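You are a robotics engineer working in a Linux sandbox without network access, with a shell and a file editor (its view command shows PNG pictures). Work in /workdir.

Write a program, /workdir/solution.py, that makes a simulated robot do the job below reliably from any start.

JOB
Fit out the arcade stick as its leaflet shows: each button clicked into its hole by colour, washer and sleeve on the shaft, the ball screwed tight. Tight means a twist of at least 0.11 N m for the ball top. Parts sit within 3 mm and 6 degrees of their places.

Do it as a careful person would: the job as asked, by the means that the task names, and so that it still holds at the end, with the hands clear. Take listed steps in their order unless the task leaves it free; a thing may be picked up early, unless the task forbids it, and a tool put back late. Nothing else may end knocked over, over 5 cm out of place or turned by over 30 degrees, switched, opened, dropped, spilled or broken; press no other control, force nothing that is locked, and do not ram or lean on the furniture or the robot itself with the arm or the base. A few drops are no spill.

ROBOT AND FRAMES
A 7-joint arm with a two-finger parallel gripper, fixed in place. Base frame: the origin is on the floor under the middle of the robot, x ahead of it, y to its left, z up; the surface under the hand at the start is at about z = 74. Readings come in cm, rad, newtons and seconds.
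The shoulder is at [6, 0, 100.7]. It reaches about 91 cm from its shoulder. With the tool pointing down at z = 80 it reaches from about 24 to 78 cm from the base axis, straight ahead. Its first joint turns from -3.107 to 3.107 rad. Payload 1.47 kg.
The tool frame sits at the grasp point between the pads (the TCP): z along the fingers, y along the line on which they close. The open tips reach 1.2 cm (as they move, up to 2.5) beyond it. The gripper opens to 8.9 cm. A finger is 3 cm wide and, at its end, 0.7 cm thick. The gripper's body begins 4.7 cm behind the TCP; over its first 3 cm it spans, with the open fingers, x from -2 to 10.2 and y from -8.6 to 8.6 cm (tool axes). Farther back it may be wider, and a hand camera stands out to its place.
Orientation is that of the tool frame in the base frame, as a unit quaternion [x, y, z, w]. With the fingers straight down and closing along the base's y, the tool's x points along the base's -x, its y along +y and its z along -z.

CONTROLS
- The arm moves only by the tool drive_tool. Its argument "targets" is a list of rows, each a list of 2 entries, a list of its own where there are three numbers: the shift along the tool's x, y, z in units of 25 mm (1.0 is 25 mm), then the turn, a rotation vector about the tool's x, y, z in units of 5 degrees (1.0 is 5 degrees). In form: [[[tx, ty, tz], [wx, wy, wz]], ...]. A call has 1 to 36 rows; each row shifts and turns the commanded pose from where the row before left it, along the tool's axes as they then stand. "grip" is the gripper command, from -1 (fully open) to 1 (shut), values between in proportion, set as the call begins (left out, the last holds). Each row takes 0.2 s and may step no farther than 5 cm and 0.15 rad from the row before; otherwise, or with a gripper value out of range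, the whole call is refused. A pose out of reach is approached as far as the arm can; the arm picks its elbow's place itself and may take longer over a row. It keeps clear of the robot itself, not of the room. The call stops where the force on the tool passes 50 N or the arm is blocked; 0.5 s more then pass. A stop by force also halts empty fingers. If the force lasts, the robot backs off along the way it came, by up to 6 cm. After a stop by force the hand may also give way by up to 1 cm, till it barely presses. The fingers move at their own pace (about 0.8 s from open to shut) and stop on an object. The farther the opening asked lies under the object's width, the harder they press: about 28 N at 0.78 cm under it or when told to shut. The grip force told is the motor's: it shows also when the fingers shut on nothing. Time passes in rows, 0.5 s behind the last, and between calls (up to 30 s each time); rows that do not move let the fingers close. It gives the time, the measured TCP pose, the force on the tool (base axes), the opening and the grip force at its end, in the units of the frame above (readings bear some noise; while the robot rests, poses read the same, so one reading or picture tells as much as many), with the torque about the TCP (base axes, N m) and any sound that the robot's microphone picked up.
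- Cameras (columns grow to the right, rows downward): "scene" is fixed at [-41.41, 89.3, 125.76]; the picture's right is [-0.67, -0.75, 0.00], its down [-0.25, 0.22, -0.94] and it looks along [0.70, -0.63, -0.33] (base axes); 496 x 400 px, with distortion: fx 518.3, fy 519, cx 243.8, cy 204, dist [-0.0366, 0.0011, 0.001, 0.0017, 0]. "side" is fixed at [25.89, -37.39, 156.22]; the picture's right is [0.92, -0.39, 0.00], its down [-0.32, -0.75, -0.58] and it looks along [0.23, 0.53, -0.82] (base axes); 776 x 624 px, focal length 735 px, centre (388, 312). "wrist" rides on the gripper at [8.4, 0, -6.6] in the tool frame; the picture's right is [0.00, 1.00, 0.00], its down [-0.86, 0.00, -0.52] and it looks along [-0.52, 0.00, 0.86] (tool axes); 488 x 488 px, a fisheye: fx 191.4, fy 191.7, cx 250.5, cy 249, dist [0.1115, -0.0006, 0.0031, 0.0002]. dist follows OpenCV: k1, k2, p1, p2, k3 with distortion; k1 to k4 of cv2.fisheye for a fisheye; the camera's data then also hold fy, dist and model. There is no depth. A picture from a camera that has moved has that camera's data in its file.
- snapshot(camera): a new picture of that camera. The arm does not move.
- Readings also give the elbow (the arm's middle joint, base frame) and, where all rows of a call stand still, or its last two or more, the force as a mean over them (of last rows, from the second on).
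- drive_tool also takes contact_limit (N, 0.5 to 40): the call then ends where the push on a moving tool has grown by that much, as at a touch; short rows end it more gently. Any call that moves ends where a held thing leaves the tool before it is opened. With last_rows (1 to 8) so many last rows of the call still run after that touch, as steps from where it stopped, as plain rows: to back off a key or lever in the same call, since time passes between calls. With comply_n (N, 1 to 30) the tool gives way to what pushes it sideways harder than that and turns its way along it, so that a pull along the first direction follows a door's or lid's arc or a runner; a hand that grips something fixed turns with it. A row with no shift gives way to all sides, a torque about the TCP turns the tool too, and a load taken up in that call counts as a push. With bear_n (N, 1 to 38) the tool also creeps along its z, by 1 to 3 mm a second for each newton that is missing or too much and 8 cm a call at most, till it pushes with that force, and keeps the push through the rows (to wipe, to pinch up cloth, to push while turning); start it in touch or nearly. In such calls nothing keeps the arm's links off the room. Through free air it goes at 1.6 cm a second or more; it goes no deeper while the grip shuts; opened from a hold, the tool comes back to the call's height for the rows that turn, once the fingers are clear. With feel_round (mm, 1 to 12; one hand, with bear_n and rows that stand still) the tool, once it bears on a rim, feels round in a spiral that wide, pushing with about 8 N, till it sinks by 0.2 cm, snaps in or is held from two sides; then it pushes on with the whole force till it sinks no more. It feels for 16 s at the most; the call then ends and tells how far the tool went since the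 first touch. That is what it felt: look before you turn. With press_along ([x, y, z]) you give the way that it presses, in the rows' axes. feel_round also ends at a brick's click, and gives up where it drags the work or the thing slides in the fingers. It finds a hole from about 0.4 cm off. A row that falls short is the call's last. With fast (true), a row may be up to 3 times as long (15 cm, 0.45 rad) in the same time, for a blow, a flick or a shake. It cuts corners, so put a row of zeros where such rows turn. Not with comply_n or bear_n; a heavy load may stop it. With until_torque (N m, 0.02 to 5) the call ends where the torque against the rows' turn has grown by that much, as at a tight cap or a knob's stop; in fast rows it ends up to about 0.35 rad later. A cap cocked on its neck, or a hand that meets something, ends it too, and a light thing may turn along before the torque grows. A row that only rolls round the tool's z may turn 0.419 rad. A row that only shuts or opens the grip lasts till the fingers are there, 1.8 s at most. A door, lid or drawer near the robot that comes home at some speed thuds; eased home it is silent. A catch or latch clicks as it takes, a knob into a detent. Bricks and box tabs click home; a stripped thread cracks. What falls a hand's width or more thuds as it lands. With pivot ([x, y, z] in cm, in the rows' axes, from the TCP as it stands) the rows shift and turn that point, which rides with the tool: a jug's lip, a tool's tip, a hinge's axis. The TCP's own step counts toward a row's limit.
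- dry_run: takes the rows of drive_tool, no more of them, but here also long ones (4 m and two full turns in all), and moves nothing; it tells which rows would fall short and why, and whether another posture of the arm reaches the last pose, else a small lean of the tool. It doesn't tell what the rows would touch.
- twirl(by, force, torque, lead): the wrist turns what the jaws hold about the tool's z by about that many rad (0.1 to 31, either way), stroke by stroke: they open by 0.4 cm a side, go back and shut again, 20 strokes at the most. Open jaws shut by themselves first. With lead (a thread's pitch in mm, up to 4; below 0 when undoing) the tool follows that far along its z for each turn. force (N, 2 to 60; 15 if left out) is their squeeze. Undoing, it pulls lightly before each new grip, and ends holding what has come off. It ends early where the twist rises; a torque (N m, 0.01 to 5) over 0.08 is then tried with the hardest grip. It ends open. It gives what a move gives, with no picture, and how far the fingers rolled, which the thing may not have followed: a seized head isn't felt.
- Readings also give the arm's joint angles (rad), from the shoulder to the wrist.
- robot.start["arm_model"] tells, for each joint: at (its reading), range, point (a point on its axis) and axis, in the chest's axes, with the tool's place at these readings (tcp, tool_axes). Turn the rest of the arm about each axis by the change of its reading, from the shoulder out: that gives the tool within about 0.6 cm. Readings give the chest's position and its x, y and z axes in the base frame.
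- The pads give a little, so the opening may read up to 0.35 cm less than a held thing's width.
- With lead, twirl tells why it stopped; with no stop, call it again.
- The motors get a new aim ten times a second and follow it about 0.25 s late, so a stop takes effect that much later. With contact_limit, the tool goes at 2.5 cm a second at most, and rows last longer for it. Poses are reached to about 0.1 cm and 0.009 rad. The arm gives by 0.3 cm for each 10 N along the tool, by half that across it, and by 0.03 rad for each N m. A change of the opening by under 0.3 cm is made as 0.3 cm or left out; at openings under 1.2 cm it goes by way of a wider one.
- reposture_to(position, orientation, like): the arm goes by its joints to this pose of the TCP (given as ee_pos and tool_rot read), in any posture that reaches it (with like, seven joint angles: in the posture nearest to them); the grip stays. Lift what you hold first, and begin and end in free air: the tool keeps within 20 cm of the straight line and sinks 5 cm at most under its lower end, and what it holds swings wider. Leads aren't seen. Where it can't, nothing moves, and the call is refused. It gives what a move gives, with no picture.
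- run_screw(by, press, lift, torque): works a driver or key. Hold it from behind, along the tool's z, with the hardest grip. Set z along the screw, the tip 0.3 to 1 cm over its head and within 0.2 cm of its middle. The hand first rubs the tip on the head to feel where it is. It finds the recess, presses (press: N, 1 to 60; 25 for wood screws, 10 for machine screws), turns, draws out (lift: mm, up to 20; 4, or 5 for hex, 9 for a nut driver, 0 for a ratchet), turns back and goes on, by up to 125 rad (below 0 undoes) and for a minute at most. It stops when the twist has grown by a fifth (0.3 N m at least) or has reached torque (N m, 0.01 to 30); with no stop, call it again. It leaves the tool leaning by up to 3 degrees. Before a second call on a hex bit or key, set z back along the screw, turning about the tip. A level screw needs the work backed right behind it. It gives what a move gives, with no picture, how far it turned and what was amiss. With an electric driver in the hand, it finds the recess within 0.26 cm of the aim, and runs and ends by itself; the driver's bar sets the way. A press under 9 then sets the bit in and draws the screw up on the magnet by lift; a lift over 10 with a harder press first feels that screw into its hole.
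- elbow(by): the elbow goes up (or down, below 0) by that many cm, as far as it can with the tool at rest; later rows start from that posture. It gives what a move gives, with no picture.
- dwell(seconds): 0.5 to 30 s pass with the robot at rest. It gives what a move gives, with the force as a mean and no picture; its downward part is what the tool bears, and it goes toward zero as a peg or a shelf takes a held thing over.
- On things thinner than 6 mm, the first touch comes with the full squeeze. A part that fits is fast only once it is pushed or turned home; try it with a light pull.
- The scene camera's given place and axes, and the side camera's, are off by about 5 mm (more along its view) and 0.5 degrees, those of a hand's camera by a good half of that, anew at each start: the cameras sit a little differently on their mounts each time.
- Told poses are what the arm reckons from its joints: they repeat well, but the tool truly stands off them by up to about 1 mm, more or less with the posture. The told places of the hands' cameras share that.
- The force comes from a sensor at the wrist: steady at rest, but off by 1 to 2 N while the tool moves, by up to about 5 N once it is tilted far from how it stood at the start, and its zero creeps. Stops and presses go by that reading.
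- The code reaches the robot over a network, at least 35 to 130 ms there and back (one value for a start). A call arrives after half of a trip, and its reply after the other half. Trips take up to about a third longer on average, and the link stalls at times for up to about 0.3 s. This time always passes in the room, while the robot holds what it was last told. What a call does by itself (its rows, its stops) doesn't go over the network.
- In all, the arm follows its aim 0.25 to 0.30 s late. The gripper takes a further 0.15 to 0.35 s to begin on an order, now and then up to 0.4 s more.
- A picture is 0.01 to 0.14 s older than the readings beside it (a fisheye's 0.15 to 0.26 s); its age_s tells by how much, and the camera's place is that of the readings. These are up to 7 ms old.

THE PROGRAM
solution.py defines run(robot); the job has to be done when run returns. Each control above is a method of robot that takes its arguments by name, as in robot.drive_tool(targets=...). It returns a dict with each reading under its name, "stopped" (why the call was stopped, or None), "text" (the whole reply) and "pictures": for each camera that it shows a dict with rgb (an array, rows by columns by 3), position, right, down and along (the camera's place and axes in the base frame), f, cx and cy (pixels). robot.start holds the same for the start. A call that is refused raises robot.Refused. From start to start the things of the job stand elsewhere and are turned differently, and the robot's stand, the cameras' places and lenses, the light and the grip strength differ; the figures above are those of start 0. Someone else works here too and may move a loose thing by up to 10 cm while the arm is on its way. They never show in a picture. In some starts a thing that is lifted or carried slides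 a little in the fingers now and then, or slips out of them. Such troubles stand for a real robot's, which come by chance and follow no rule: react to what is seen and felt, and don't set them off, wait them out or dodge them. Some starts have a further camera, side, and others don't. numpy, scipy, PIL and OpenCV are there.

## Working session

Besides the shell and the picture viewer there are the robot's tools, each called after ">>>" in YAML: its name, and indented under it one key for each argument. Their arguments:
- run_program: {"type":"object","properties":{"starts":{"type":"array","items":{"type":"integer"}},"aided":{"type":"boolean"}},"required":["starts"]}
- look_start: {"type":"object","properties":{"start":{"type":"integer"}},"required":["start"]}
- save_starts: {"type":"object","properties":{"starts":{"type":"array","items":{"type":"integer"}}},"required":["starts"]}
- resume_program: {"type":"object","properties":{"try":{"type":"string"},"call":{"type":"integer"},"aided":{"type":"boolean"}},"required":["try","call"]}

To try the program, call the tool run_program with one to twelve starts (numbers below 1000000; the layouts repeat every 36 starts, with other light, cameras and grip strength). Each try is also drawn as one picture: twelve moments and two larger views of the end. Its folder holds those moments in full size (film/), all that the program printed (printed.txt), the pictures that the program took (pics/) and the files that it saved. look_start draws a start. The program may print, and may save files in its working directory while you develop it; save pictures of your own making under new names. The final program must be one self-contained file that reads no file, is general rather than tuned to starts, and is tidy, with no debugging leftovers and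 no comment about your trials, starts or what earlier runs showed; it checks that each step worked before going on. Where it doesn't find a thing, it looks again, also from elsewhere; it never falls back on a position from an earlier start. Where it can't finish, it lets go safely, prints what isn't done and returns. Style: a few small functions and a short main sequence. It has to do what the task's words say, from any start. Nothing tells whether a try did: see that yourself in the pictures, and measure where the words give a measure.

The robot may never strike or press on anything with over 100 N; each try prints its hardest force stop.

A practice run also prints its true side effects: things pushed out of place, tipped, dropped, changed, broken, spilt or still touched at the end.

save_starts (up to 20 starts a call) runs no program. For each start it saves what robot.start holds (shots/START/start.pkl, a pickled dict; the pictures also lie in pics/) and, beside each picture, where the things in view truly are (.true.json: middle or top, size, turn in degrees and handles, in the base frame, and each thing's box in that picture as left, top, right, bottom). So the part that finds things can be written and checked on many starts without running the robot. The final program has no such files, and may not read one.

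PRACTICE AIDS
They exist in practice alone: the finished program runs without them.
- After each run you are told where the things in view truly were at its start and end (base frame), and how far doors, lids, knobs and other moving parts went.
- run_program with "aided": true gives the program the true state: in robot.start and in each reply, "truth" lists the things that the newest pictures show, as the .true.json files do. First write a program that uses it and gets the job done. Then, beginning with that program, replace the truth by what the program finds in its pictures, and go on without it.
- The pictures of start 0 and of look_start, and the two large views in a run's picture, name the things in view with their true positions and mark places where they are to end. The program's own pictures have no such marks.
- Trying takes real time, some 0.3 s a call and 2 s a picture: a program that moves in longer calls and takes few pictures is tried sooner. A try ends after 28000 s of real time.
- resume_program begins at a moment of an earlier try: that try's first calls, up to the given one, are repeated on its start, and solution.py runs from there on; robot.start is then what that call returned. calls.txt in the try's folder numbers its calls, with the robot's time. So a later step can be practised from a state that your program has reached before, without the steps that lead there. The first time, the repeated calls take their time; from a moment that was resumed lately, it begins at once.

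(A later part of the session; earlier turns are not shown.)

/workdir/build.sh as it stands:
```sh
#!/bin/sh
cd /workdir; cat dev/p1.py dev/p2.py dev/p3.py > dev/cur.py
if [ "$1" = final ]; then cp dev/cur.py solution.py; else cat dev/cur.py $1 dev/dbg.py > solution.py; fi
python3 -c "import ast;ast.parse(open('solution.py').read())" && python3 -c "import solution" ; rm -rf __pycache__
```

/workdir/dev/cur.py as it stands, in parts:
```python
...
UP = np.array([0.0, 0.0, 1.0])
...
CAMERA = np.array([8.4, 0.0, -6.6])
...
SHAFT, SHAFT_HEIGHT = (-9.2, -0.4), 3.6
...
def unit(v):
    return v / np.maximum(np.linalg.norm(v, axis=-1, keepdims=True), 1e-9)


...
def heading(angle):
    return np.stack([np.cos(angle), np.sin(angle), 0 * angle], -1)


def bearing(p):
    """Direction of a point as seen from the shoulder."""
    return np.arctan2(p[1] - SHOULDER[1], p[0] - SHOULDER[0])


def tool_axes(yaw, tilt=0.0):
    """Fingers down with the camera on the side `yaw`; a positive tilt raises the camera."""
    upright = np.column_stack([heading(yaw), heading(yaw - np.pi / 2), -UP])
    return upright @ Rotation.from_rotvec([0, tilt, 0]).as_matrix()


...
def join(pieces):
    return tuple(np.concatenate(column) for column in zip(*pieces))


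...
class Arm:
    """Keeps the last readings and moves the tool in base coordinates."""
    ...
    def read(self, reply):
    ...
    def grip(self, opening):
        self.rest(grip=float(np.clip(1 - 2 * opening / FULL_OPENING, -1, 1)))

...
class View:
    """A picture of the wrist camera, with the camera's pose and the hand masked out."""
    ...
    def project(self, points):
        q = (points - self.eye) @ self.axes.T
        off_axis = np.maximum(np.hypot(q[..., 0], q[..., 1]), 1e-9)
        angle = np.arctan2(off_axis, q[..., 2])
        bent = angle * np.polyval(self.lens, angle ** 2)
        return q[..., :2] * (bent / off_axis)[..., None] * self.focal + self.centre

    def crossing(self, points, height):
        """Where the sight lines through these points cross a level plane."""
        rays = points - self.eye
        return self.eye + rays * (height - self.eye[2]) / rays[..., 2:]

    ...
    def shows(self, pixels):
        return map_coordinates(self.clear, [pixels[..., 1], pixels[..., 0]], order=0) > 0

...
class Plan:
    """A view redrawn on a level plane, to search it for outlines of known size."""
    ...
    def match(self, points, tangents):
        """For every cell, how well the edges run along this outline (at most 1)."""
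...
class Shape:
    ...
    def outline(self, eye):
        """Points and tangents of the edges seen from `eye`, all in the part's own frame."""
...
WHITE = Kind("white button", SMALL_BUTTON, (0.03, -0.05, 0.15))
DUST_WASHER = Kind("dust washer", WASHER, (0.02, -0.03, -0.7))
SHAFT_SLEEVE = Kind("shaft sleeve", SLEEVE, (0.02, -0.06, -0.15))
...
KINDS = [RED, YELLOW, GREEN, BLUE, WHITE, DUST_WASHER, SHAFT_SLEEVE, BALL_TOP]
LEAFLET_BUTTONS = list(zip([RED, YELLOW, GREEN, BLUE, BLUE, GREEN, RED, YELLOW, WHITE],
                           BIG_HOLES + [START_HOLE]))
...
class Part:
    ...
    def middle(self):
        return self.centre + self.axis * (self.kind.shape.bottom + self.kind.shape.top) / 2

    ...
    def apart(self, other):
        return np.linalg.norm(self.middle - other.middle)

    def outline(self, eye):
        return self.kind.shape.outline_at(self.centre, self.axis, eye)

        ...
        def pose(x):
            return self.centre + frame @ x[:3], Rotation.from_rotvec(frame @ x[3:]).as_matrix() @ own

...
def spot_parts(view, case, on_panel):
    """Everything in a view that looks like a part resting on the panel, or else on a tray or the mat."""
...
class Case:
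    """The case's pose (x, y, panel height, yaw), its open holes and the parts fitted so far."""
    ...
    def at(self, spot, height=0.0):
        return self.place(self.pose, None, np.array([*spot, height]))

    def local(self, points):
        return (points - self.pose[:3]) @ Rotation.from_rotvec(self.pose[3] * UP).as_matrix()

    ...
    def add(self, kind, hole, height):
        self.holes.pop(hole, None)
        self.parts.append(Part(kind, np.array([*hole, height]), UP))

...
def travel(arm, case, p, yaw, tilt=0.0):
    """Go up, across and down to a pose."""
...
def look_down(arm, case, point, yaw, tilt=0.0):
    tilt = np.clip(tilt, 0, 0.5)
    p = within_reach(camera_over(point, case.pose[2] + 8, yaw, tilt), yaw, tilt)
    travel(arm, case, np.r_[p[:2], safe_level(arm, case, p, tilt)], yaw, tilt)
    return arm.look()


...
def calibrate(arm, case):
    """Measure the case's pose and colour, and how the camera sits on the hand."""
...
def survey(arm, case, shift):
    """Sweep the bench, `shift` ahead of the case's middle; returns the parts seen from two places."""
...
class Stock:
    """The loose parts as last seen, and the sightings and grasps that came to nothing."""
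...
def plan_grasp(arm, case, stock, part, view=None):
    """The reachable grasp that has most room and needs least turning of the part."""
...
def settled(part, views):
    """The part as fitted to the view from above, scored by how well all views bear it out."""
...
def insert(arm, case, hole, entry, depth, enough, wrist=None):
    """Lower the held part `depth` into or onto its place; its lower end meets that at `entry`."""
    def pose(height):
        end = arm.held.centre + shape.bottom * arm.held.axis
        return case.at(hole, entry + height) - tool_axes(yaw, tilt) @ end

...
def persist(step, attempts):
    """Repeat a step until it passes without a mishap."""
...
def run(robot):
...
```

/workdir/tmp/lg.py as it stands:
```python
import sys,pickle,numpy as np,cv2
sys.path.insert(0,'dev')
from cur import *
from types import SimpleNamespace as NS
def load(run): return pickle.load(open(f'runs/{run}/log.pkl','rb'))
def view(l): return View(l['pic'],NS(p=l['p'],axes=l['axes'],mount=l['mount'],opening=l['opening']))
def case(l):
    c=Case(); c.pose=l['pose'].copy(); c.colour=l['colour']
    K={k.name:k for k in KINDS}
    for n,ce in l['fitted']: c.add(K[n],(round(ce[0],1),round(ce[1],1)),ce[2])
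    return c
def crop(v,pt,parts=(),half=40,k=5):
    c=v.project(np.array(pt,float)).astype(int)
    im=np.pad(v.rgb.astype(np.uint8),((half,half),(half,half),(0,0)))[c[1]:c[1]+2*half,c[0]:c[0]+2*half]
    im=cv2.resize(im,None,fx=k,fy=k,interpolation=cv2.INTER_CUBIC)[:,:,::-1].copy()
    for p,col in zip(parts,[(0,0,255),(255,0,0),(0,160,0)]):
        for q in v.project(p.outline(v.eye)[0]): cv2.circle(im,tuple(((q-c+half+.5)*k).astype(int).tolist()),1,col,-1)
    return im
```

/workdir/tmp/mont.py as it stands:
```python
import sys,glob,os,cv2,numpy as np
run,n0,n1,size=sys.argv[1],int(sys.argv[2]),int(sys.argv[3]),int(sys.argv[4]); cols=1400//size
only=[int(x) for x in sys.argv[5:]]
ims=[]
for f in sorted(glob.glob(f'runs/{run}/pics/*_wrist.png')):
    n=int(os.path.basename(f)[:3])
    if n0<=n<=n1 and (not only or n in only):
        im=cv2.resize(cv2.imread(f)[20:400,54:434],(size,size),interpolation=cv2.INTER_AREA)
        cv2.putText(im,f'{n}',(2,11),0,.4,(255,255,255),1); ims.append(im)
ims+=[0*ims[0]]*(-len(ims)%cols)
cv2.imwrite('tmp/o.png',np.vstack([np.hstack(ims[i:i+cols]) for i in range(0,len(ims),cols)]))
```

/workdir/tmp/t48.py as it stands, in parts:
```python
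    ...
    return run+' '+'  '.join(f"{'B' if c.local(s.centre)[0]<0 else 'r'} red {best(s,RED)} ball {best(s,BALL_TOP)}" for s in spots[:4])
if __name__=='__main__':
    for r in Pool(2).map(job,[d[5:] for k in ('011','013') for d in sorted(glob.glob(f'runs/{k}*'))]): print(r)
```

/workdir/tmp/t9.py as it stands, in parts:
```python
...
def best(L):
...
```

View /workdir/tmp/o.png

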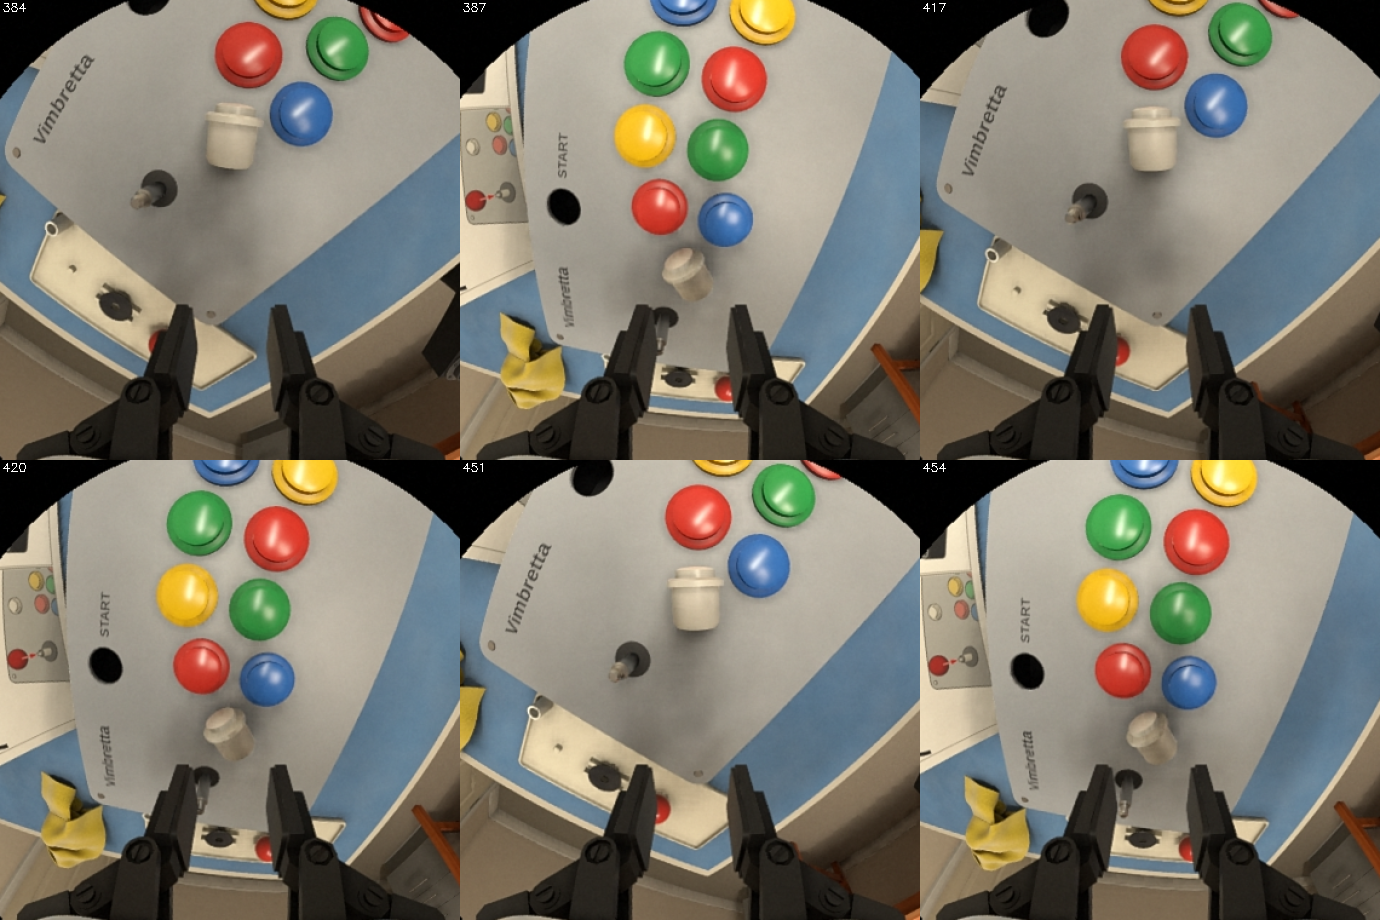

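```bash
cd /workdir; cat > tmp/off.py <<'E'
from lg import *
import json
CAL={143:([24.126770600142464, 56.994489991744494, 79.75999072620664, -0.8032499993573131], [0.33458773986061685, 0.1293750029745954, 1.1182396557761478, -0.0027074576738642165, -0.0016670967596620514, 0.0008521473335198433], [5.187251091003418, 5.149850368499756, 5.067659854888916]),
117:([43.78824044485928, 10.814203782733541, 79.73999570873858, -1.508263794819771], [0.12146673480104475, 0.2788372867009348, 0.05876378509115091, 0.006750283632633776, 0.000630627258329296, -0.007472955557561267], [5.166219711303711, 5.124331474304199, 5.091982841491699])}
J0=json.load(open('runs/036_start143/pics/000_wrist.json'))
def pview(run,n,opening):
    s=int(run.split('start')[1]); J=json.load(open(f'runs/{run}/pics/{n:03d}_wrist.json')); J['rgb']=cv2.imread(f'runs/{run}/pics/{n:03d}_wrist.png')[:,:,::-1]
    J0=json.load(open(f'runs/{run}/pics/000_wrist.json'))
    A=np.array([J[k] for k in ('right','down','along')]); 
    a=np.arcsin(0.5195); Ct=np.array([[0,1,0],[-np.cos(a),0,-np.sin(a)],[-np.sin(a),0,np.cos(a)]])
    axes=Rotation.from_matrix(A.T@Ct).as_matrix(); p=np.array(J['position'])-axes@CAMERA
    return View(J,NS(p=p,axes=axes,mount=np.array(CAL[s][1]),opening=opening))
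def pcase(s,n):
    c=Case(); c.pose=np.array(CAL[s][0]); c.colour=np.array(CAL[s][2])
    for k,h in LEAFLET_BUTTONS[:n]: c.add(k,h,0.08)
    return c
def fmt(p): return f"{p.kind.name}{p.centre.round(2).tolist()}{p.axis.round(2).tolist()}s{p.score:.2f}"
E
cat > tmp/t70.py <<'E'
from off import *
c=pcase(143,8)
ims=[]
for a,b in ((384,387),(417,420),(451,454)):
    V=[pview('036_start143',n,3.6) for n in (a,b)]
    print(a,'tool',V[0].tool.round(1),V[1].tool.round(1), V[1].tool_axes[:,2].round(2))
    R=[p for p in spot_parts(V[0],c,True) if np.linalg.norm(p.middle[:2]-[20.2,59.2])<2.5]
    for p in R:
        s=settled(p,V); print('  ',fmt(p),'->',fmt(s))
    p=max(R,key=lambda p:p.score); s=settled(p,V)
    ims.append(np.hstack([crop(v,[20.2,59.2,81.1],[p,s]) for v in V]))
cv2.imwrite('tmp/o.png',np.vstack(ims))
E
./build.sh; cd /workdir; python3 -c "
import sys; sys.path.insert(0,'tmp'); exec(open('tmp/t70.py').read())"
```

```text
384 tool [11.8 59.1 87.6] [19.6 59.2 87.7] [ 0. -0. -1.]
   white button[19.33, 59.29, 81.84][0.0, 0.0, 1.0]s0.58 -> white button[19.35, 59.38, 81.84][-0.0, 0.0, 1.0]s0.40
   white button[19.52, 59.11, 80.52][-0.0, -0.0, -1.0]s0.56 -> white button[19.58, 59.1, 80.52][0.0, 0.0, -1.0]s0.43
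   white button[20.79, 58.78, 81.11][0.95, -0.31, 0.1]s0.60 -> white button[20.83, 58.91, 81.11][0.97, -0.16, 0.16]s0.63
   white button[18.79, 59.38, 81.11][-0.95, 0.31, 0.1]s0.53 -> white button[18.83, 59.35, 81.11][-0.94, 0.31, 0.12]s0.40
   white button[20.69, 58.99, 81.11][0.8, 0.0, 0.6]s0.45 -> white button[20.66, 58.98, 81.3][0.85, -0.1, 0.52]s0.48
   white button[19.66, 58.99, 81.11][-0.65, -0.47, 0.6]s0.42 -> white button[19.66, 59.08, 80.98][-0.66, -0.41, 0.62]s0.44
   shaft sleeve[19.94, 59.06, 80.46][0.31, 0.95, 0.0]s0.55 -> shaft sleeve[20.07, 59.05, 80.46][0.14, 0.99, -0.0]s0.54
   shaft sleeve[21.83, 58.43, 80.46][0.0, 1.0, 0.0]s0.48 -> shaft sleeve[21.84, 58.41, 80.46][0.14, 0.99, 0.0]s0.41
417 tool [12.1 60.5 87.8] [19.6 59.2 87.8] [ 0.01  0.   -1.  ]
   white button[19.3, 59.34, 81.84][0.0, 0.0, 1.0]s0.53 -> white button[19.33, 59.41, 81.84][-0.0, -0.0, 1.0]s0.49
   white button[19.76, 59.02, 80.52][-0.0, -0.0, -1.0]s0.57 -> white button[19.72, 59.07, 80.52][0.0, 0.0, -1.0]s0.36
   white button[20.84, 59.09, 81.11][1.0, 0.0, 0.1]s0.62 -> white button[20.79, 58.95, 81.11][0.98, -0.14, 0.12]s0.71
   white button[19.42, 58.01, 81.11][-0.31, -0.95, 0.1]s0.53 -> white button[19.43, 58.0, 81.11][-0.23, -0.96, 0.13]s0.43
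   white button[18.74, 59.43, 81.11][-0.95, 0.31, 0.1]s0.51 -> white button[18.82, 59.39, 81.11][-0.94, 0.33, 0.04]s0.41
   white button[20.67, 59.03, 81.11][0.8, 0.0, 0.6]s0.47 -> white button[20.65, 58.99, 81.24][0.84, -0.1, 0.53]s0.46
   white button[19.62, 59.03, 81.11][-0.65, -0.47, 0.6]s0.46 -> white button[19.63, 59.09, 81.27][-0.64, -0.37, 0.68]s0.41
   shaft sleeve[19.69, 58.68, 80.46][-0.95, 0.31, 0.0]s0.54 -> shaft sleeve[19.71, 58.6, 80.46][-0.98, 0.19, 0.0]s0.41
   shaft sleeve[21.68, 58.39, 80.46][0.0, 1.0, 0.0]s0.53 -> shaft sleeve[21.73, 58.45, 80.46][0.08, 1.0, -0.0]s0.44
   shaft sleeve[17.99, 59.74, 80.46][0.31, 0.95, 0.0]s0.44 -> shaft sleeve[17.86, 59.72, 80.46][0.16, 0.99, -0.0]s0.30
451 tool [12.1 60.5 87.9] [19.9 59.2 87.7] [-0.  0. -1.]
   white button[19.6, 59.34, 81.84][0.0, 0.0, 1.0]s0.55 -> white button[19.62, 59.33, 81.84][-0.0, -0.0, 1.0]s0.46
   white button[19.73, 59.02, 80.52][-0.0, -0.0, -1.0]s0.60 -> white button[19.71, 59.08, 80.52][0.0, 0.0, -1.0]s0.40
   white button[20.89, 59.02, 81.11][1.0, 0.0, 0.1]s0.63 -> white button[20.81, 58.96, 81.11][0.98, -0.12, 0.14]s0.70
   white button[19.39, 58.0, 81.11][-0.31, -0.95, 0.1]s0.54 -> white button[19.39, 58.0, 81.11][-0.26, -0.96, 0.11]s0.45
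   white button[18.78, 59.56, 81.11][-0.95, 0.31, 0.1]s0.53 -> white button[18.8, 59.51, 81.11][-0.95, 0.3, -0.04]s0.44
   white button[20.65, 58.95, 81.11][0.8, 0.0, 0.6]s0.47 -> white button[20.64, 58.99, 81.07][0.79, -0.03, 0.61]s0.50
   white button[19.52, 59.09, 81.11][0.65, -0.47, 0.6]s0.43 -> white button[19.61, 59.07, 81.15][0.52, -0.42, 0.74]s0.50
   shaft sleeve[21.66, 58.45, 80.46][0.0, 1.0, 0.0]s0.53 -> shaft sleeve[21.72, 58.4, 80.46][0.15, 0.99, -0.0]s0.47
   shaft sleeve[19.95, 59.24, 80.46][0.31, 0.95, 0.0]s0.51 -> shaft sleeve[20.06, 59.29, 80.46][0.13, 0.99, -0.0]s0.36
   shaft sleeve[17.95, 59.67, 80.46][0.31, 0.95, 0.0]s0.45 -> shaft sleeve[17.87, 59.67, 80.46][0.19, 0.98, 0.0]s0.28
```

```bash
cd /workdir; paste <(ls runs/036_start117/pics | grep _wrist.png | tail -n +2 | sed 's/_wrist.png//g') <(grep snapshot runs/036_start117/calls.txt | awk '{print $1}') | awk '$1>400{printf "%s:%s ",$1,$2}'; python3 tmp/mont.py 036_start117 420 500 280
```

```text
406:364 413:370 424:381 428:385 433:389 443:399 446:402 449:405 452:408 455:411 458:414 463:418 467:422 476:431 479:434 482:437 486:440 489:443 492:446 506:459 509:462 512:465 515:468 518:471 521:474 526:478 530:482 533:485 536:488 539:491 542:494 545:497 550:501 554:505 559:510 562:513 565:516 568:519 571:522 574:525 579:529 583:533 593:543 596:546 599:549 602:552 606:555 609:558 622:571 625:574 629:577 632:580 635:583 638:586 642:590 646:594 649:597 652:600 655:603 658:606 662:609 666:613 670:617 
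```

View /workdir/tmp/o.png

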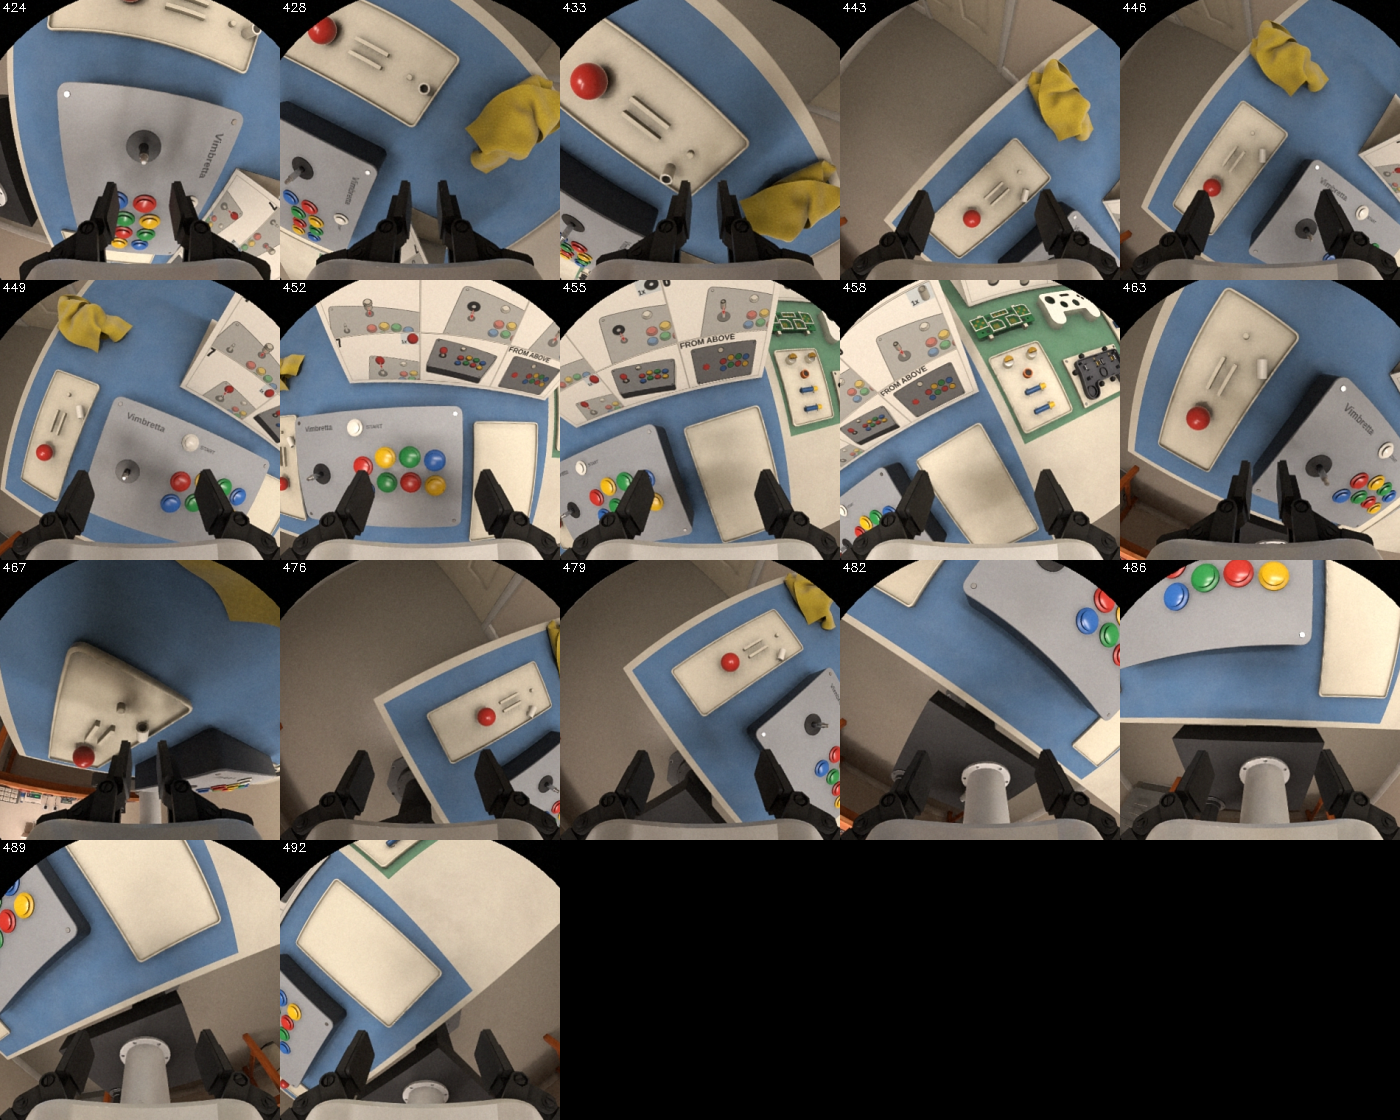

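```bash
cd /workdir; ls runs/*/log.pkl | cut -d/ -f2 | cut -c1-3 | uniq -c | tr '\n' ';'; echo; grep -c "RAISED" runs/02[0-9]*/notes.txt runs/03*/notes.txt | grep -v ':0' | tr '\n' ' '; echo; grep -h "pick RAISED" runs/02[2-9]*/notes.txt runs/03*/notes.txt | cut -c1-120 | head -40; nproc
```

```text
      1 003;      1 004;      1 005;      1 006;      3 007;      3 008;      1 009;      3 010;      8 011;      4 012;      8 013;      3 017;      4 018;      4 019;      6 022;      1 023;      1 024;      6 027;     12 028;     12 029;      3 032;      4 034;      2 035;      2 037;
runs/022_start12/notes.txt:17 runs/022_start18/notes.txt:17 runs/022_start21/notes.txt:17 runs/022_start3/notes.txt:17 runs/022_start8/notes.txt:17 runs/022_start9/notes.txt:17 runs/023_start8/notes.txt:18 runs/024_start9/notes.txt:18 runs/027_start12/notes.txt:2 runs/027_start18/notes.txt:18 runs/027_start21/notes.txt:12 runs/027_start3/notes.txt:14 runs/027_start8/notes.txt:13 runs/027_start9/notes.txt:14 runs/028_start28/notes.txt:12 runs/028_start31/notes.txt:2 runs/028_start33/notes.txt:2 runs/028_start34/notes.txt:4 runs/028_start37/notes.txt:2 runs/028_start38/notes.txt:1 runs/029_start39/notes.txt:2 runs/029_start43/notes.txt:2 runs/029_start69/notes.txt:2 runs/032_start61/notes.txt:2 runs/034_start23/notes.txt:1 
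  152.0 #98 pick RAISED the dust washer was missed open 4.72 [17.78, 63.82, 82.19]
  212.6 #134 pick RAISED the dust washer was missed open 4.72 [17.96, 63.52, 82.27]
  264.8 #167 pick RAISED the dust washer was missed open 4.68 [17.9, 62.96, 82.98]
  316.9 #200 pick RAISED the dust washer was missed open 4.72 [18.06, 63.12, 82.3]
  511.4 #316 pick RAISED the dust washer was missed open 4.68 [18.05, 62.92, 82.26]
  156.6 #108 pick RAISED the dust washer was missed open 4.71 [53.45, 24.52, 82.29]
  252.1 #167 pick RAISED the dust washer was missed open 4.71 [53.06, 24.41, 82.33]
  312.0 #203 pick RAISED the dust washer was missed open 4.65 [52.62, 24.37, 82.34]
  138.3 #98 pick RAISED the dust washer was missed open 4.71 [51.76, 26.48, 82.28]
  183.8 #131 pick RAISED the dust washer was missed open 4.71 [52.88, 26.7, 82.34]
  237.9 #164 pick RAISED the dust washer was missed open 4.68 [52.85, 26.72, 82.44]
  293.1 #197 pick RAISED the dust washer was missed open 4.65 [52.8, 26.83, 82.44]
  350.2 #230 pick RAISED the dust washer was missed open 4.68 [52.82, 26.78, 82.43]
  405.9 #265 pick RAISED the dust washer was missed open 4.71 [44.77, 18.37, 82.29]
  181.3 #125 pick RAISED the dust washer was missed open 4.72 [42.08, 29.18, 76.42]
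  310.9 #209 pick RAISED the dust washer was missed open 4.69 [43.14, 29.31, 76.44]
  371.1 #245 pick RAISED the dust washer was missed open 4.72 [44.2, 29.38, 76.51]
  463.8 #306 pick RAISED the dust washer was missed open 4.69 [44.24, 29.42, 76.41]
  173.3 #57 pick RAISED the dust washer was missed open 4.68 [51.96, 26.54, 82.43]
  220.9 #91 pick RAISED the dust washer was missed open 4.68 [52.56, 26.7, 82.43]
  303.1 #147 pick RAISED the dust washer was missed open 4.65 [52.69, 26.65, 82.45]
  359.9 #184 pick RAISED the dust washer was missed open 4.71 [52.82, 26.77, 82.43]
  175.9 #56 pick RAISED the dust washer was missed open 4.72 [42.23, 29.3, 76.59]
  228.2 #90 pick RAISED the dust washer was missed open 4.72 [42.76, 29.3, 76.6]
  279.1 #124 pick RAISED the dust washer was missed open 4.72 [43.42, 29.38, 76.6]
  333.9 #158 pick RAISED the dust washer was missed open 4.72 [43.92, 29.46, 76.6]
  387.8 #192 pick RAISED the dust washer was missed open 4.69 [44.49, 29.57, 76.66]
  441.9 #224 pick RAISED something is in the way to the dust washer open 4.59 [44.85, 29.58, 79.91]
  498.2 #258 pick RAISED the dust washer was missed open 4.69 [45.0, 29.65, 76.58]
  561.7 #295 pick RAISED the dust washer was missed open 4.69 [45.5, 29.68, 76.69]
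  619.5 #331 pick RAISED the dust washer was missed open 4.72 [46.02, 29.6, 76.58]
  118.7 #75 pick RAISED the dust washer was missed open 4.67 [15.78, 75.07, 77.66]
2
```

```bash
cd /workdir; cat > tmp/t71.py <<'E'
from off import *
import glob,re
from multiprocessing import Pool
K={k.name:k for k in KINDS}
def shares(part,V):
    got=[]
    import cur
    f=cur.fit_edges
    def g(*a,**k):
        x,s=f(*a,**k); got.append(s); return x,s
    cur.fit_edges=g; s=settled(part,V); cur.fit_edges=f
    return s,got[0]
def one(d):
    L=load(d[5:]); N=open(d+'/notes.txt').read(); out=[]
    for m in re.finditer(r'inspect v(\d+) ([a-z ]+)(\[.*?\])(\[.*?\])s([\d.]+)[^\n]*\n((?:[^\n]*\n){0,6})',N):
        i=int(m[1])-1; P=Part(K[m[2]],np.array(eval(m[3])),np.array(eval(m[4])))
        c=case(L[i]); V=[view(L[i]),view(L[i+1])]
        R=[p for p in spot_parts(V[0],c,P.centre[2]>79) if p.kind is P.kind and p.apart(P)<.7 and p.axis@P.axis>.9]
        if not R: continue
        p=max(R,key=lambda p:p.score); s,sh=shares(p,V)
        # the same, were the part gone from the second view: shift the camera
        v=view(L[i+1]); fake=[]
        for a in (0.5,2.6,4.7):
            v=view(L[i+1]); v.eye=v.eye+2.5*heading(np.array(a)); fake.append(shares(p,[V[0],v]))
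        out.append((m[2],d[5:],i,round(P.lean,1),'pick RAISED' not in m[6],p.score,s.score,*sh,max(f[0].score for f in fake),max(f[1][1] for f in fake)))
    return out
R=sum(Pool(2).map(one,sorted(glob.glob('runs/02[2789]*')+glob.glob('runs/032*'))),[])
pickle.dump(R,open('tmp/r71.pkl','wb'))
for k in K:
  for lying in (0,1):
    r=[x for x in R if x[0]==k and x[4] and (x[3]>.2)==lying]
    if not r: continue
    a=np.array([x[5:] for x in r]); q=lambda j,qs:np.quantile(a[:,j],qs).round(2)
    print(k,lying,len(r),'above',q(0,[0,.5]),'score',q(1,[0,.1,.5]),'sh1',q(2,[0,.1,.5]),'sh2',q(3,[0,.1,.5]),'| moved score',q(4,[.5,.9,1]),'sh2',q(5,[.5,.9,1]))
c=pcase(117,9); V=[pview('036_start117',n,2.3) for n in (428,433)]
for p in spot_parts(V[0],c,False):
    if p.kind is SHAFT_SLEEVE and p.score>.6: s,sh=shares(p,V); print(fmt(p),fmt(s),sh)
E
cd /workdir; time python3 -c "
import sys; sys.path.insert(0,'tmp'); exec(open('tmp/t71.py').read())"
```

```text
red button 0 53 above [0.98 0.99] score [0.78 0.82 0.85] sh1 [0.97 1.   1.  ] sh2 [0.7  0.76 0.8 ] | moved score [0.54 0.65 0.67] sh2 [0.37 0.52 0.56]
yellow button 0 52 above [0.9  0.98] score [0.8  0.84 0.88] sh1 [0.94 0.97 1.  ] sh2 [0.74 0.79 0.86] | moved score [0.56 0.62 0.67] sh2 [0.41 0.49 0.54]
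yellow button 1 4 above [0.6  0.61] score [0.5  0.51 0.54] sh1 [0.48 0.49 0.56] sh2 [0.49 0.49 0.51] | moved score [0.45 0.49 0.49] sh2 [0.38 0.44 0.46]
green button 0 52 above [0.98 0.98] score [0.81 0.82 0.84] sh1 [1. 1. 1.] sh2 [0.75 0.76 0.78] | moved score [0.54 0.61 0.65] sh2 [0.37 0.48 0.55]
blue button 0 52 above [0.98 0.98] score [0.77 0.82 0.84] sh1 [0.99 1.   1.  ] sh2 [0.69 0.76 0.8 ] | moved score [0.58 0.65 0.72] sh2 [0.42 0.53 0.66]
white button 0 33 above [0.82 0.89] score [0.65 0.7  0.81] sh1 [0.97 1.   1.  ] sh2 [0.58 0.63 0.8 ] | moved score [0.53 0.6  0.64] sh2 [0.39 0.48 0.53]
dust washer 0 36 above [0.77 0.87] score [0.82 0.86 0.89] sh1 [0.88 0.92 0.95] sh2 [0.86 0.9  0.96] | moved score [0.52 0.6  0.69] sh2 [0.4  0.53 0.62]
shaft sleeve 0 32 above [0.89 0.98] score [0.7  0.78 0.86] sh1 [0.69 0.8  0.87] sh2 [0.6  0.68 0.85] | moved score [0.56 0.7  0.79] sh2 [0.4  0.64 0.74]
shaft sleeve 1 4 above [0.74 0.86] score [0.59 0.6  0.64] sh1 [0.8  0.84 0.94] sh2 [0.52 0.53 0.58] | moved score [0.53 0.56 0.56] sh2 [0.43 0.5  0.51]
ball top 0 53 above [0.95 0.98] score [0.74 0.81 0.9 ] sh1 [0.9  0.96 1.  ] sh2 [0.62 0.73 0.9 ] | moved score [0.56 0.66 0.76] sh2 [0.37 0.52 0.69]
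shaft sleeve[52.39, 36.79, 75.54][0.0, 0.0, 1.0]s0.96 shaft sleeve[52.44, 36.78, 75.54][0.0, -0.0, 1.0]s0.54 [0.90909091 0.375     ]
real	3m57.936s
user	7m37.884s
sys	0m6.238s
```

```bash
cd /workdir; cat > tmp/t72.py <<'E'
from off import *
import glob,re
from multiprocessing import Pool
K={k.name:k for k in KINDS}
def support(part,view):
    points,tangents=part.outline(view.eye)
    plan=Plan(view,part.middle,4,0.06)
    flat=view.crossing(points,part.middle[2]); along=unit(view.crossing(points+0.01*tangents,part.middle[2])-flat)
    seen=view.shows(view.project(points))
    if seen.sum()<10: return 0
    m=plan.match(flat[seen]-part.middle,along[seen]); n=len(m)//2
    return m[n-2:n+4,n-2:n+4].max()
def one(d):
    L=load(d[5:]); N=open(d+'/notes.txt').read(); out=[]
    for m in re.finditer(r'inspect v(\d+) ([a-z ]+)(\[.*?\])(\[.*?\])s([\d.]+)[^\n]*\n((?:[^\n]*\n){0,6})',N):
        i=int(m[1])-1; P=Part(K[m[2]],np.array(eval(m[3])),np.array(eval(m[4])))
        v=view(L[i+1]); fake=[]
        for a in (0.5,2.6,4.7):
            fake.append(support(replace(P,centre=P.centre+2.5*heading(np.array(a))),v))
        out.append((m[2],d[5:],i,round(P.lean,1),'pick RAISED' not in m[6],support(P,v),max(fake)))
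    return out
if __name__=='__main__':
  R=sum(Pool(2).map(one,sorted(glob.glob('runs/02[2789]*')+glob.glob('runs/032*')+glob.glob('runs/01[789]*'))),[])
  for k in K:
    for lying in (0,1):
      r=[x for x in R if x[0]==k and x[4] and (x[3]>.2)==lying]
      if not r: continue
      a=np.array([x[5:] for x in r]); q=lambda j,qs:np.quantile(a[:,j],qs).round(2)
      print(k,lying,len(r),'support',q(0,[0,.1,.5]),'moved',q(1,[.5,.9,1]),r[a[:,0].argmin()][1:3])
  print([(x[0],x[1],round(x[5],2)) for x in R if not x[4]])
  print(support(Part(SHAFT_SLEEVE,np.array([52.44,36.78,75.54]),UP),pview('036_start117',433,2.3)))
  for n in (387,420,454): print(support(Part(WHITE,np.array([20.8,58.95,81.11]),unit(np.array([.98,-.14,.12]))),pview('036_start143',n,3.6)))
E
cd /workdir; time python3 -c "
import sys; sys.path.insert(0,'tmp'); exec(open('tmp/t72.py').read())"
```

```text
red button 0 78 support [0.56 0.88 0.9 ] moved [0.04 0.16 0.3 ] ('018_start16', 174)
red button 1 1 support [0.5 0.5 0.5] moved [0.14 0.14 0.14] ('018_start16', 184)
yellow button 0 77 support [0.51 0.86 0.89] moved [0.07 0.22 0.3 ] ('019_start17', 102)
yellow button 1 25 support [0.29 0.44 0.75] moved [0.18 0.32 0.39] ('028_start38', 22)
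green button 0 80 support [0.77 0.86 0.89] moved [0.05 0.16 0.19] ('019_start15', 58)
green button 1 7 support [0.6  0.61 0.8 ] moved [0.13 0.18 0.21] ('019_start17', 116)
blue button 0 85 support [0.65 0.85 0.89] moved [0.08 0.2  0.34] ('019_start16', 54)
blue button 1 12 support [0.45 0.63 0.76] moved [0.09 0.25 0.33] ('018_start22', 72)
white button 0 36 support [0.41 0.47 0.62] moved [0.18 0.33 0.37] ('032_start61', 53)
dust washer 0 39 support [0.84 0.88 0.94] moved [0.09 0.15 0.19] ('029_start40', 55)
shaft sleeve 0 35 support [0.63 0.67 0.83] moved [0.18 0.32 0.5 ] ('032_start55', 59)
shaft sleeve 1 4 support [0.74 0.77 0.84] moved [0.1  0.18 0.21] ('029_start40', 63)
ball top 0 56 support [0.87 0.92 0.96] moved [0.04 0.14 0.24] ('027_start8', 42)
[('green button', '018_start15', np.float32(0.49)), ('green button', '018_start15', np.float32(0.57)), ('green button', '018_start15', np.float32(0.54)), ('green button', '018_start15', np.float32(0.58)), ('green button', '018_start15', np.float32(0.57)), ('green button', '018_start15', np.float32(0.57)), ('green button', '018_start15', np.float32(0.55)), ('green button', '018_start16', np.float32(0.36)), ('green button', '018_start16', np.float32(0.67)), ('green button', '018_start16', np.float32(0.58)), ('green button', '018_start16', np.float32(0.81)), ('blue button', '018_start17', np.float32(0.47)), ('blue button', '018_start17', np.float32(0.55)), ('blue button', '018_start17', np.float32(0.45)), ('blue button', '018_start17', np.float32(0.31)), ('yellow button', '019_start15', np.float32(0.83)), ('yellow button', '019_start17', np.float32(0.43)), ('green button', '019_start17', np.float32(0.59)), ('dust washer', '022_start12', np.float32(0.89)), ('dust washer', '022_start12', np.float32(0.93)), ('dust washer', '022_start12',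 np.float32(0.79)), ('dust washer', '022_start12', np.float32(0.98)), ('dust washer', '022_start12', np.float32(0.91)), ('dust washer', '022_start3', np.float32(0.97)), ('dust washer', '022_start3', np.float32(0.96)), ('dust washer', '022_start3', np.float32(0.92)), ('dust washer', '022_start8', np.float32(0.9)), ('dust washer', '022_start8', np.float32(0.91)), ('dust washer', '022_start8', np.float32(0.92)), ('dust washer', '022_start8', np.float32(0.94)), ('dust washer', '022_start8', np.float32(0.93)), ('dust washer', '022_start8', np.float32(0.41)), ('dust washer', '022_start9', np.float32(0.9)), ('dust washer', '022_start9', np.float32(0.85)), ('dust washer', '022_start9', np.float32(0.83)), ('dust washer', '022_start9', np.float32(0.84)), ('dust washer', '027_start18', np.float32(0.94))]
0.083011106
0.74850994
0.68345374
0.70280844
real	0m8.781s
user	0m13.500s
sys	0m1.645s
```

```bash
cd /workdir; cat > tmp/t73.py <<'E'
from off import *
from t72 import support
from multiprocessing import Pool
c=pcase(117,9); c.add(DUST_WASHER,SHAFT,0.1)
S=[(443,446,449,452,455,458),(476,479,482,486,489,492),(506,509,512,515,518,521),(530,533,536,539,542,545),(559,562,565,568,571,574),(593,596,599,602,606,609),(622,625,629,632,635,638),(646,649,652,655,658,662)]
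def one(s):
    V=[pview('036_start117',n,8.88) for n in s]
    sightings=[spot_parts(v,c,False)+spot_parts(v,c,True) for v in V]; parts=[]
    for (i,first),(j,second) in itertools.combinations(enumerate(sightings),2):
        parts+=[(replace(a if a.score>b.score else b,score=(a.score+b.score)/2-0.1*a.apart(b)),i,j) for a,b in itertools.product(first,second) if a.kind is b.kind and a.apart(b)<0.9]
    parts=sorted([p for p in parts if p[0].score>.47 and p[0].kind is SHAFT_SLEEVE],key=lambda p:-p[0].score); best=[]
    for p in parts:
        if all(p[0].apart(q[0])>1.5 for q in best): best.append(p)
    out=f'{s[0]} n={len(best)} eye {c.local(V[2].eye).round(0)}\n'
    for p,i,j in best[:5]:
        near=sorted(V,key=lambda v:np.linalg.norm(v.eye-p.middle))[:3]
        out+=f'   {fmt(p)[12:]} loc {c.local(p.middle).round(0)} {i}{j} sup {[round(float(support(p,v)),2) for v in near]}\n'
    return out
print(''.join(Pool(2).map(one,S)))
E
cd /workdir; time python3 -c "
import sys; sys.path.insert(0,'tmp'); exec(open('tmp/t73.py').read())"
```

```text
443 n=3 eye [-9.  6. 21.]
   [47.96, 32.94, 75.04][0.81, 0.59, 0.0]s0.65 loc [-22.   6.  -5.] 01 sup [0.56, 0.71, 0.45]
   [68.84, -13.71, 75.04][0.0, 1.0, 0.0]s0.54 loc [26. 23. -5.] 45 sup [0.4, 0.5, 0.1]
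   [45.56, 36.98, 75.04][1.0, 0.0, 0.0]s0.51 loc [-26.   3.  -5.] 02 sup [0.38, 0.35, 0.41]
476 n=4 eye [ -9. -14.  18.]
   [48.03, 33.1, 75.04][0.81, 0.59, 0.0]s0.59 loc [-22.   6.  -5.] 01 sup [0.58, 0.0, 0.32]
   [12.91, -1.5, 75.54][0.0, 0.0, 1.0]s0.53 loc [ 10. -32.  -4.] 45 sup [-0.01, 0.07, 0.16]
   [21.74, 48.59, 75.04][1.0, 0.0, 0.0]s0.50 loc [-39. -20.  -5.] 01 sup [0.41, 0.14, 0.0]
   [11.41, -1.89, 75.04][0.31, 0.95, 0.0]s0.47 loc [ 11. -33.  -5.] 45 sup [0.21, 0.26, 0.38]
506 n=6 eye [ 9. -0. 21.]
   [47.73, 33.21, 75.04][0.81, 0.59, 0.0]s0.64 loc [-22.   5.  -5.] 45 sup [0.6, 0.66, 0.6]
   [44.49, 1.66, 80.44][0.81, 0.59, 0.0]s0.62 loc [9. 0. 1.] 12 sup [0.43, 0.39, 0.05]
   [61.99, 9.13, 75.04][-0.31, 0.95, 0.0]s0.55 loc [ 3. 18. -5.] 34 sup [0.06, 0.25, 0.04]
   [45.19, 37.04, 75.04][1.0, 0.0, 0.0]s0.52 loc [-26.   3.  -5.] 45 sup [0.41, 0.32, 0.14]
   [22.55, 48.14, 75.04][1.0, 0.0, 0.0]s0.50 loc [-39. -19.  -5.] 45 sup [0.21, 0.4, 0.07]
530 n=4 eye [ 9. -8. 20.]
   [44.01, 2.13, 80.44][0.59, 0.81, 0.0]s0.61 loc [ 9. -0.  1.] 12 sup [0.36, 0.14, 0.31]
   [47.99, 33.01, 75.04][0.81, 0.59, 0.0]s0.57 loc [-22.   6.  -5.] 45 sup [0.43, 0.42, 0.63]
   [22.14, 48.07, 75.04][1.0, 0.0, 0.0]s0.51 loc [-39. -19.  -5.] 45 sup [0.09, 0.41, 0.14]
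   [45.01, 36.99, 75.04][1.0, 0.0, 0.0]s0.48 loc [-26.   3.  -5.] 34 sup [0.46, 0.36, 0.35]
559 n=3 eye [-9.  6. 21.]
   [47.97, 32.94, 75.04][0.81, 0.59, 0.0]s0.67 loc [-22.   6.  -5.] 01 sup [0.65, 0.67, 0.52]
   [45.4, 36.93, 75.04][1.0, 0.0, 0.0]s0.52 loc [-26.   3.  -5.] 01 sup [0.36, 0.38, 0.38]
   [71.1, -12.35, 75.04][0.31, 0.95, 0.0]s0.51 loc [25. 26. -5.] 45 sup [0.08, 0.28, 0.2]
593 n=4 eye [ -9. -14.  18.]
   [12.84, -1.52, 75.54][0.0, 0.0, 1.0]s0.72 loc [ 10. -32.  -4.] 45 sup [0.02, -0.07, 0.05]
   [47.28, 33.59, 75.04][0.59, 0.81, 0.0]s0.52 loc [-23.   5.  -5.] 01 sup [0.21, 0.0, 0.39]
   [21.79, 48.01, 75.04][1.0, 0.0, 0.0]s0.49 loc [-38. -20.  -5.] 01 sup [0.11, 0.41, 0.0]
   [44.98, 36.91, 75.04][1.0, 0.0, 0.0]s0.48 loc [-26.   3.  -5.] 01 sup [0.47, 0.36, 0.0]
622 n=8 eye [ 9. -0. 21.]
   [47.83, 33.17, 75.04][0.81, 0.59, 0.0]s0.63 loc [-22.   5.  -5.] 45 sup [0.56, 0.68, 0.55]
   [44.44, 1.6, 80.44][0.81, 0.59, 0.0]s0.61 loc [9. 0. 1.] 12 sup [0.36, 0.37, 0.04]
   [65.89, 9.56, 75.04][-0.59, 0.81, 0.0]s0.54 loc [ 3. 22. -5.] 34 sup [-0.01, 0.16, 0.12]
   [65.58, 11.27, 75.04][0.59, 0.81, 0.0]s0.52 loc [ 1. 22. -5.] 12 sup [0.04, 0.07, 0.22]
   [22.45, 48.64, 75.04][1.0, 0.0, 0.0]s0.51 loc [-39. -19.  -5.] 45 sup [0.35, 0.17, -0.06]
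646 n=4 eye [ 9. -8. 20.]
   [44.16, 1.56, 80.44][0.81, 0.59, 0.0]s0.64 loc [ 9. -0.  1.] 12 sup [0.18, 0.2, 0.01]
   [47.87, 33.05, 75.04][0.81, 0.59, 0.0]s0.59 loc [-22.   5.  -5.] 45 sup [0.51, 0.5, 0.64]
   [22.1, 48.57, 75.04][1.0, 0.0, 0.0]s0.51 loc [-39. -19.  -5.] 45 sup [0.33, 0.13, 0.04]
   [45.09, 36.92, 75.04][1.0, 0.0, 0.0]s0.50 loc [-26.   3.  -5.] 34 sup [0.45, 0.41, 0.4]

real	0m41.343s
user	1m19.691s
sys	0m1.252s
```

```bash
cd /workdir; sed -n 446,460p runs/036_start117/calls.txt | tr '\n' ';'; echo; sed -n 558,572p runs/036_start117/calls.txt | tr '\n' ';'; cat > dev/e14.py <<'E'

def run(robot):
    arm, case, stock = Arm(robot), Case(), Stock()
    persist(lambda: calibrate(arm, case), 3)
    for rep in range(2):
        travel(arm, case, case.at((-22 + 44 * rep, 5), 8), bearing(case.at((-22 + 44 * rep, 5))))
        stock.parts = survey(arm, case, -14)
        print('joints', arm.joints, arm.p, arm.tilt)
        try:
            p = case.at((-22 + 44 * rep, 6), -4.7); yaw = case.pose[3] + 2.2
            arm.grip(2.3)
            look_down(arm, case, p, yaw, 0.5)
        except Failed as e: print(e)
        print('joints', arm.joints, arm.p, arm.tilt)
E
./build.sh dev/e14.py
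```

```text
446 592.0 s snapshot;447 603.9 s drive_tool;448 608.6 s drive_tool;449 609.8 s drive_tool;450 613.0 s drive_tool;451 614.6 s reposture_to;452 617.6 s drive_tool;453 618.8 s drive_tool;454 621.7 s drive_tool;455 622.5 s reposture_to;456 624.1 s drive_tool;457 627.9 s drive_tool;458 628.7 s drive_tool;459 628.7 s snapshot;460 630.1 s drive_tool;
558 772.3 s snapshot;559 783.7 s drive_tool;560 787.3 s drive_tool;561 788.8 s drive_tool;562 791.8 s drive_tool;563 792.6 s reposture_to;564 795.6 s drive_tool;565 796.8 s drive_tool;566 799.7 s drive_tool;567 800.5 s reposture_to;568 802.3 s drive_tool;569 806.1 s drive_tool;570 806.9 s drive_tool;571 806.9 s snapshot;572 808.3 s drive_tool;
```

>>> run_program:
  starts: [117]

```text
start 117: the program ran to its end; ended at 118 s after 73 calls; force stops 0; side effects: none; picture: runs/038_start117/film.png
truly, at the start (base frame, cm): arcade stick case middle [43.8, 10.9, 78.7], turned -86.0 degrees; dust washer middle [44.2, 37.0, 75.3], turned -90.0 degrees; shaft sleeve middle [52.5, 36.8, 75.6], turned -111.0 degrees; red arcade button middle [43.9, -18.6, 75.8], turned -86.0 degrees; yellow arcade button middle [30.6, -12.7, 75.8], turned -86.0 degrees; green arcade button middle [37.5, -19.0, 75.8], turned -86.0 degrees; blue arcade button middle [49.8, -11.4, 75.8], turned -86.0 degrees; blue arcade button middle [31.1, -19.5, 75.8], turned -86.0 degrees; green arcade button middle [43.4, -11.8, 75.8], turned -86.0 degrees; red arcade button middle [37.0, -12.2, 75.8], turned -86.0 degrees; yellow arcade button middle [50.3, -18.1, 75.8], turned -86.0 degrees; small white button middle [31.4, 37.0, 75.8], turned -90.0 degrees; ball top middle [37.6, 37.0, 76.0], turned -90.0 degrees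; button tray middle [40.4, -15.4, 74.5], turned -86.0 degrees; leaflet middle [69.4, -3.5, 87.3], turned -91.0 degrees
truly, at the end (base frame, cm): arcade stick case middle [43.8, 10.9, 78.7], turned -86.0 degrees; dust washer middle [44.2, 37.0, 75.3], turned -90.0 degrees; shaft sleeve middle [52.5, 36.8, 75.6], turned -111.0 degrees; red arcade button middle [43.9, -18.6, 75.8], turned -86.0 degrees; yellow arcade button middle [30.6, -12.7, 75.8], turned -86.0 degrees; green arcade button middle [37.5, -19.0, 75.8], turned -86.0 degrees; blue arcade button middle [49.8, -11.4, 75.8], turned -86.0 degrees; blue arcade button middle [31.1, -19.5, 75.8], turned -86.0 degrees; green arcade button middle [43.4, -11.8, 75.8], turned -86.0 degrees; red arcade button middle [37.0, -12.2, 75.8], turned -86.0 degrees; yellow arcade button middle [50.3, -18.1, 75.8], turned -86.0 degrees; small white button middle [31.4, 37.0, 75.8], turned -90.0 degrees; ball top middle [37.6, 37.0, 76.0], turned -90.0 degrees; button tray middle [40.4, -15.4, 74.5], turned -86.0 degrees; leaflet middle [69.4, -3.5, 87.3], turned -91.0 degrees; battery cell middle [51.3, -34.4, 74.9], turned -90.0 degrees
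joints [-0.284, -0.904, -0.466, 2.913, -0.489, 0.93, 0.374] [ 26.56 -18.38  90.85] 0.1948933934576914
joints [0.777, 0.021, -0.105, 2.534, 0.124, 0.086, -0.134] [45.33 30.44 87.59] 0.5005631313452132
joints [1.059, -0.269, 0.049, 2.686, 0.045, 0.271, -0.035] [25.6  38.72 90.96] 0.45301774043288673
joints [0.981, -0.468, -1.457, 2.51, -0.007, 0.497, -1.194] [ 47.82 -13.54  87.49] 0.49740912682243266
```

```bash
cd /workdir; cat runs/038_start117/notes.txt | cut -c1-260; cat > tmp/t74.py <<'E'
from off import *
c=pcase(117,9); c.add(DUST_WASHER,SHAFT,0.1)
v=pview('036_start117',492,8.88); print(v.tool)
arm=NS(yaw=bearing(v.tool),p=v.tool)
for P in (Part(SHAFT_SLEEVE,np.array([12.91,-1.5,75.54]),UP,0.5,74.34),Part(SHAFT_SLEEVE,np.array([48.03, 33.1, 75.04]),np.array([.81,.59,0]),0.5,74.34)):
    try: g=plan_grasp(arm,c,Stock(),P); print(g, g.wrist)
    except Failed as e: print(e)
E
python3 -c "
import sys; sys.path.insert(0,'tmp'); exec(open('tmp/t74.py').read())"
```

```text
    0.8 #2 find_case v0 
   27.9 #22     calibrate/touch_panel/move/drive [38.48, 14.61, 82.21] open 0.0 F [0.5, 0.0, 0.4] None stopped in row 13: the force on the tool changed by as much as was asked; the commanded pose now lies on the row's line, as far along as the tool got 
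   28.9 #23   case v5 [-0.001  0.001  0.    -0.   ] [0.99, 1.0, 0.99, 1.0, 1.0]
   28.9 #23 calibrate v5  [43.79  10.82  79.74  -1.509] [ 0.1129  0.2567  0.0477  0.0082  0.0005 -0.0084]
   44.2 #34   case v8 [-0.027 -0.036  0.     0.003] [1.0]
   46.8 #37   case v9 [-0.007  0.042 -0.    -0.001] [0.94]
   51.2 #43 survey v11  366
   87.6 #60   case v15 [-0.016 -0.027 -0.    -0.   ] [0.96]
   90.3 #63   case v16 [0.023 0.001 0.    0.001] [1.0]
   95.2 #69 survey v18  419
[ 26.91754883 -18.54949544  91.35359375]
Pose(p=array([13.23401374, -2.49287164, 77.80894711]), yaw=np.float64(1.8862397430329172), tilt=0.8) 2.218099564464584
Pose(p=array([48.93154882, 33.7566837 , 77.35942219]), yaw=np.float64(0.6295299619991257), tilt=-0.5) -0.036795658851044966
```

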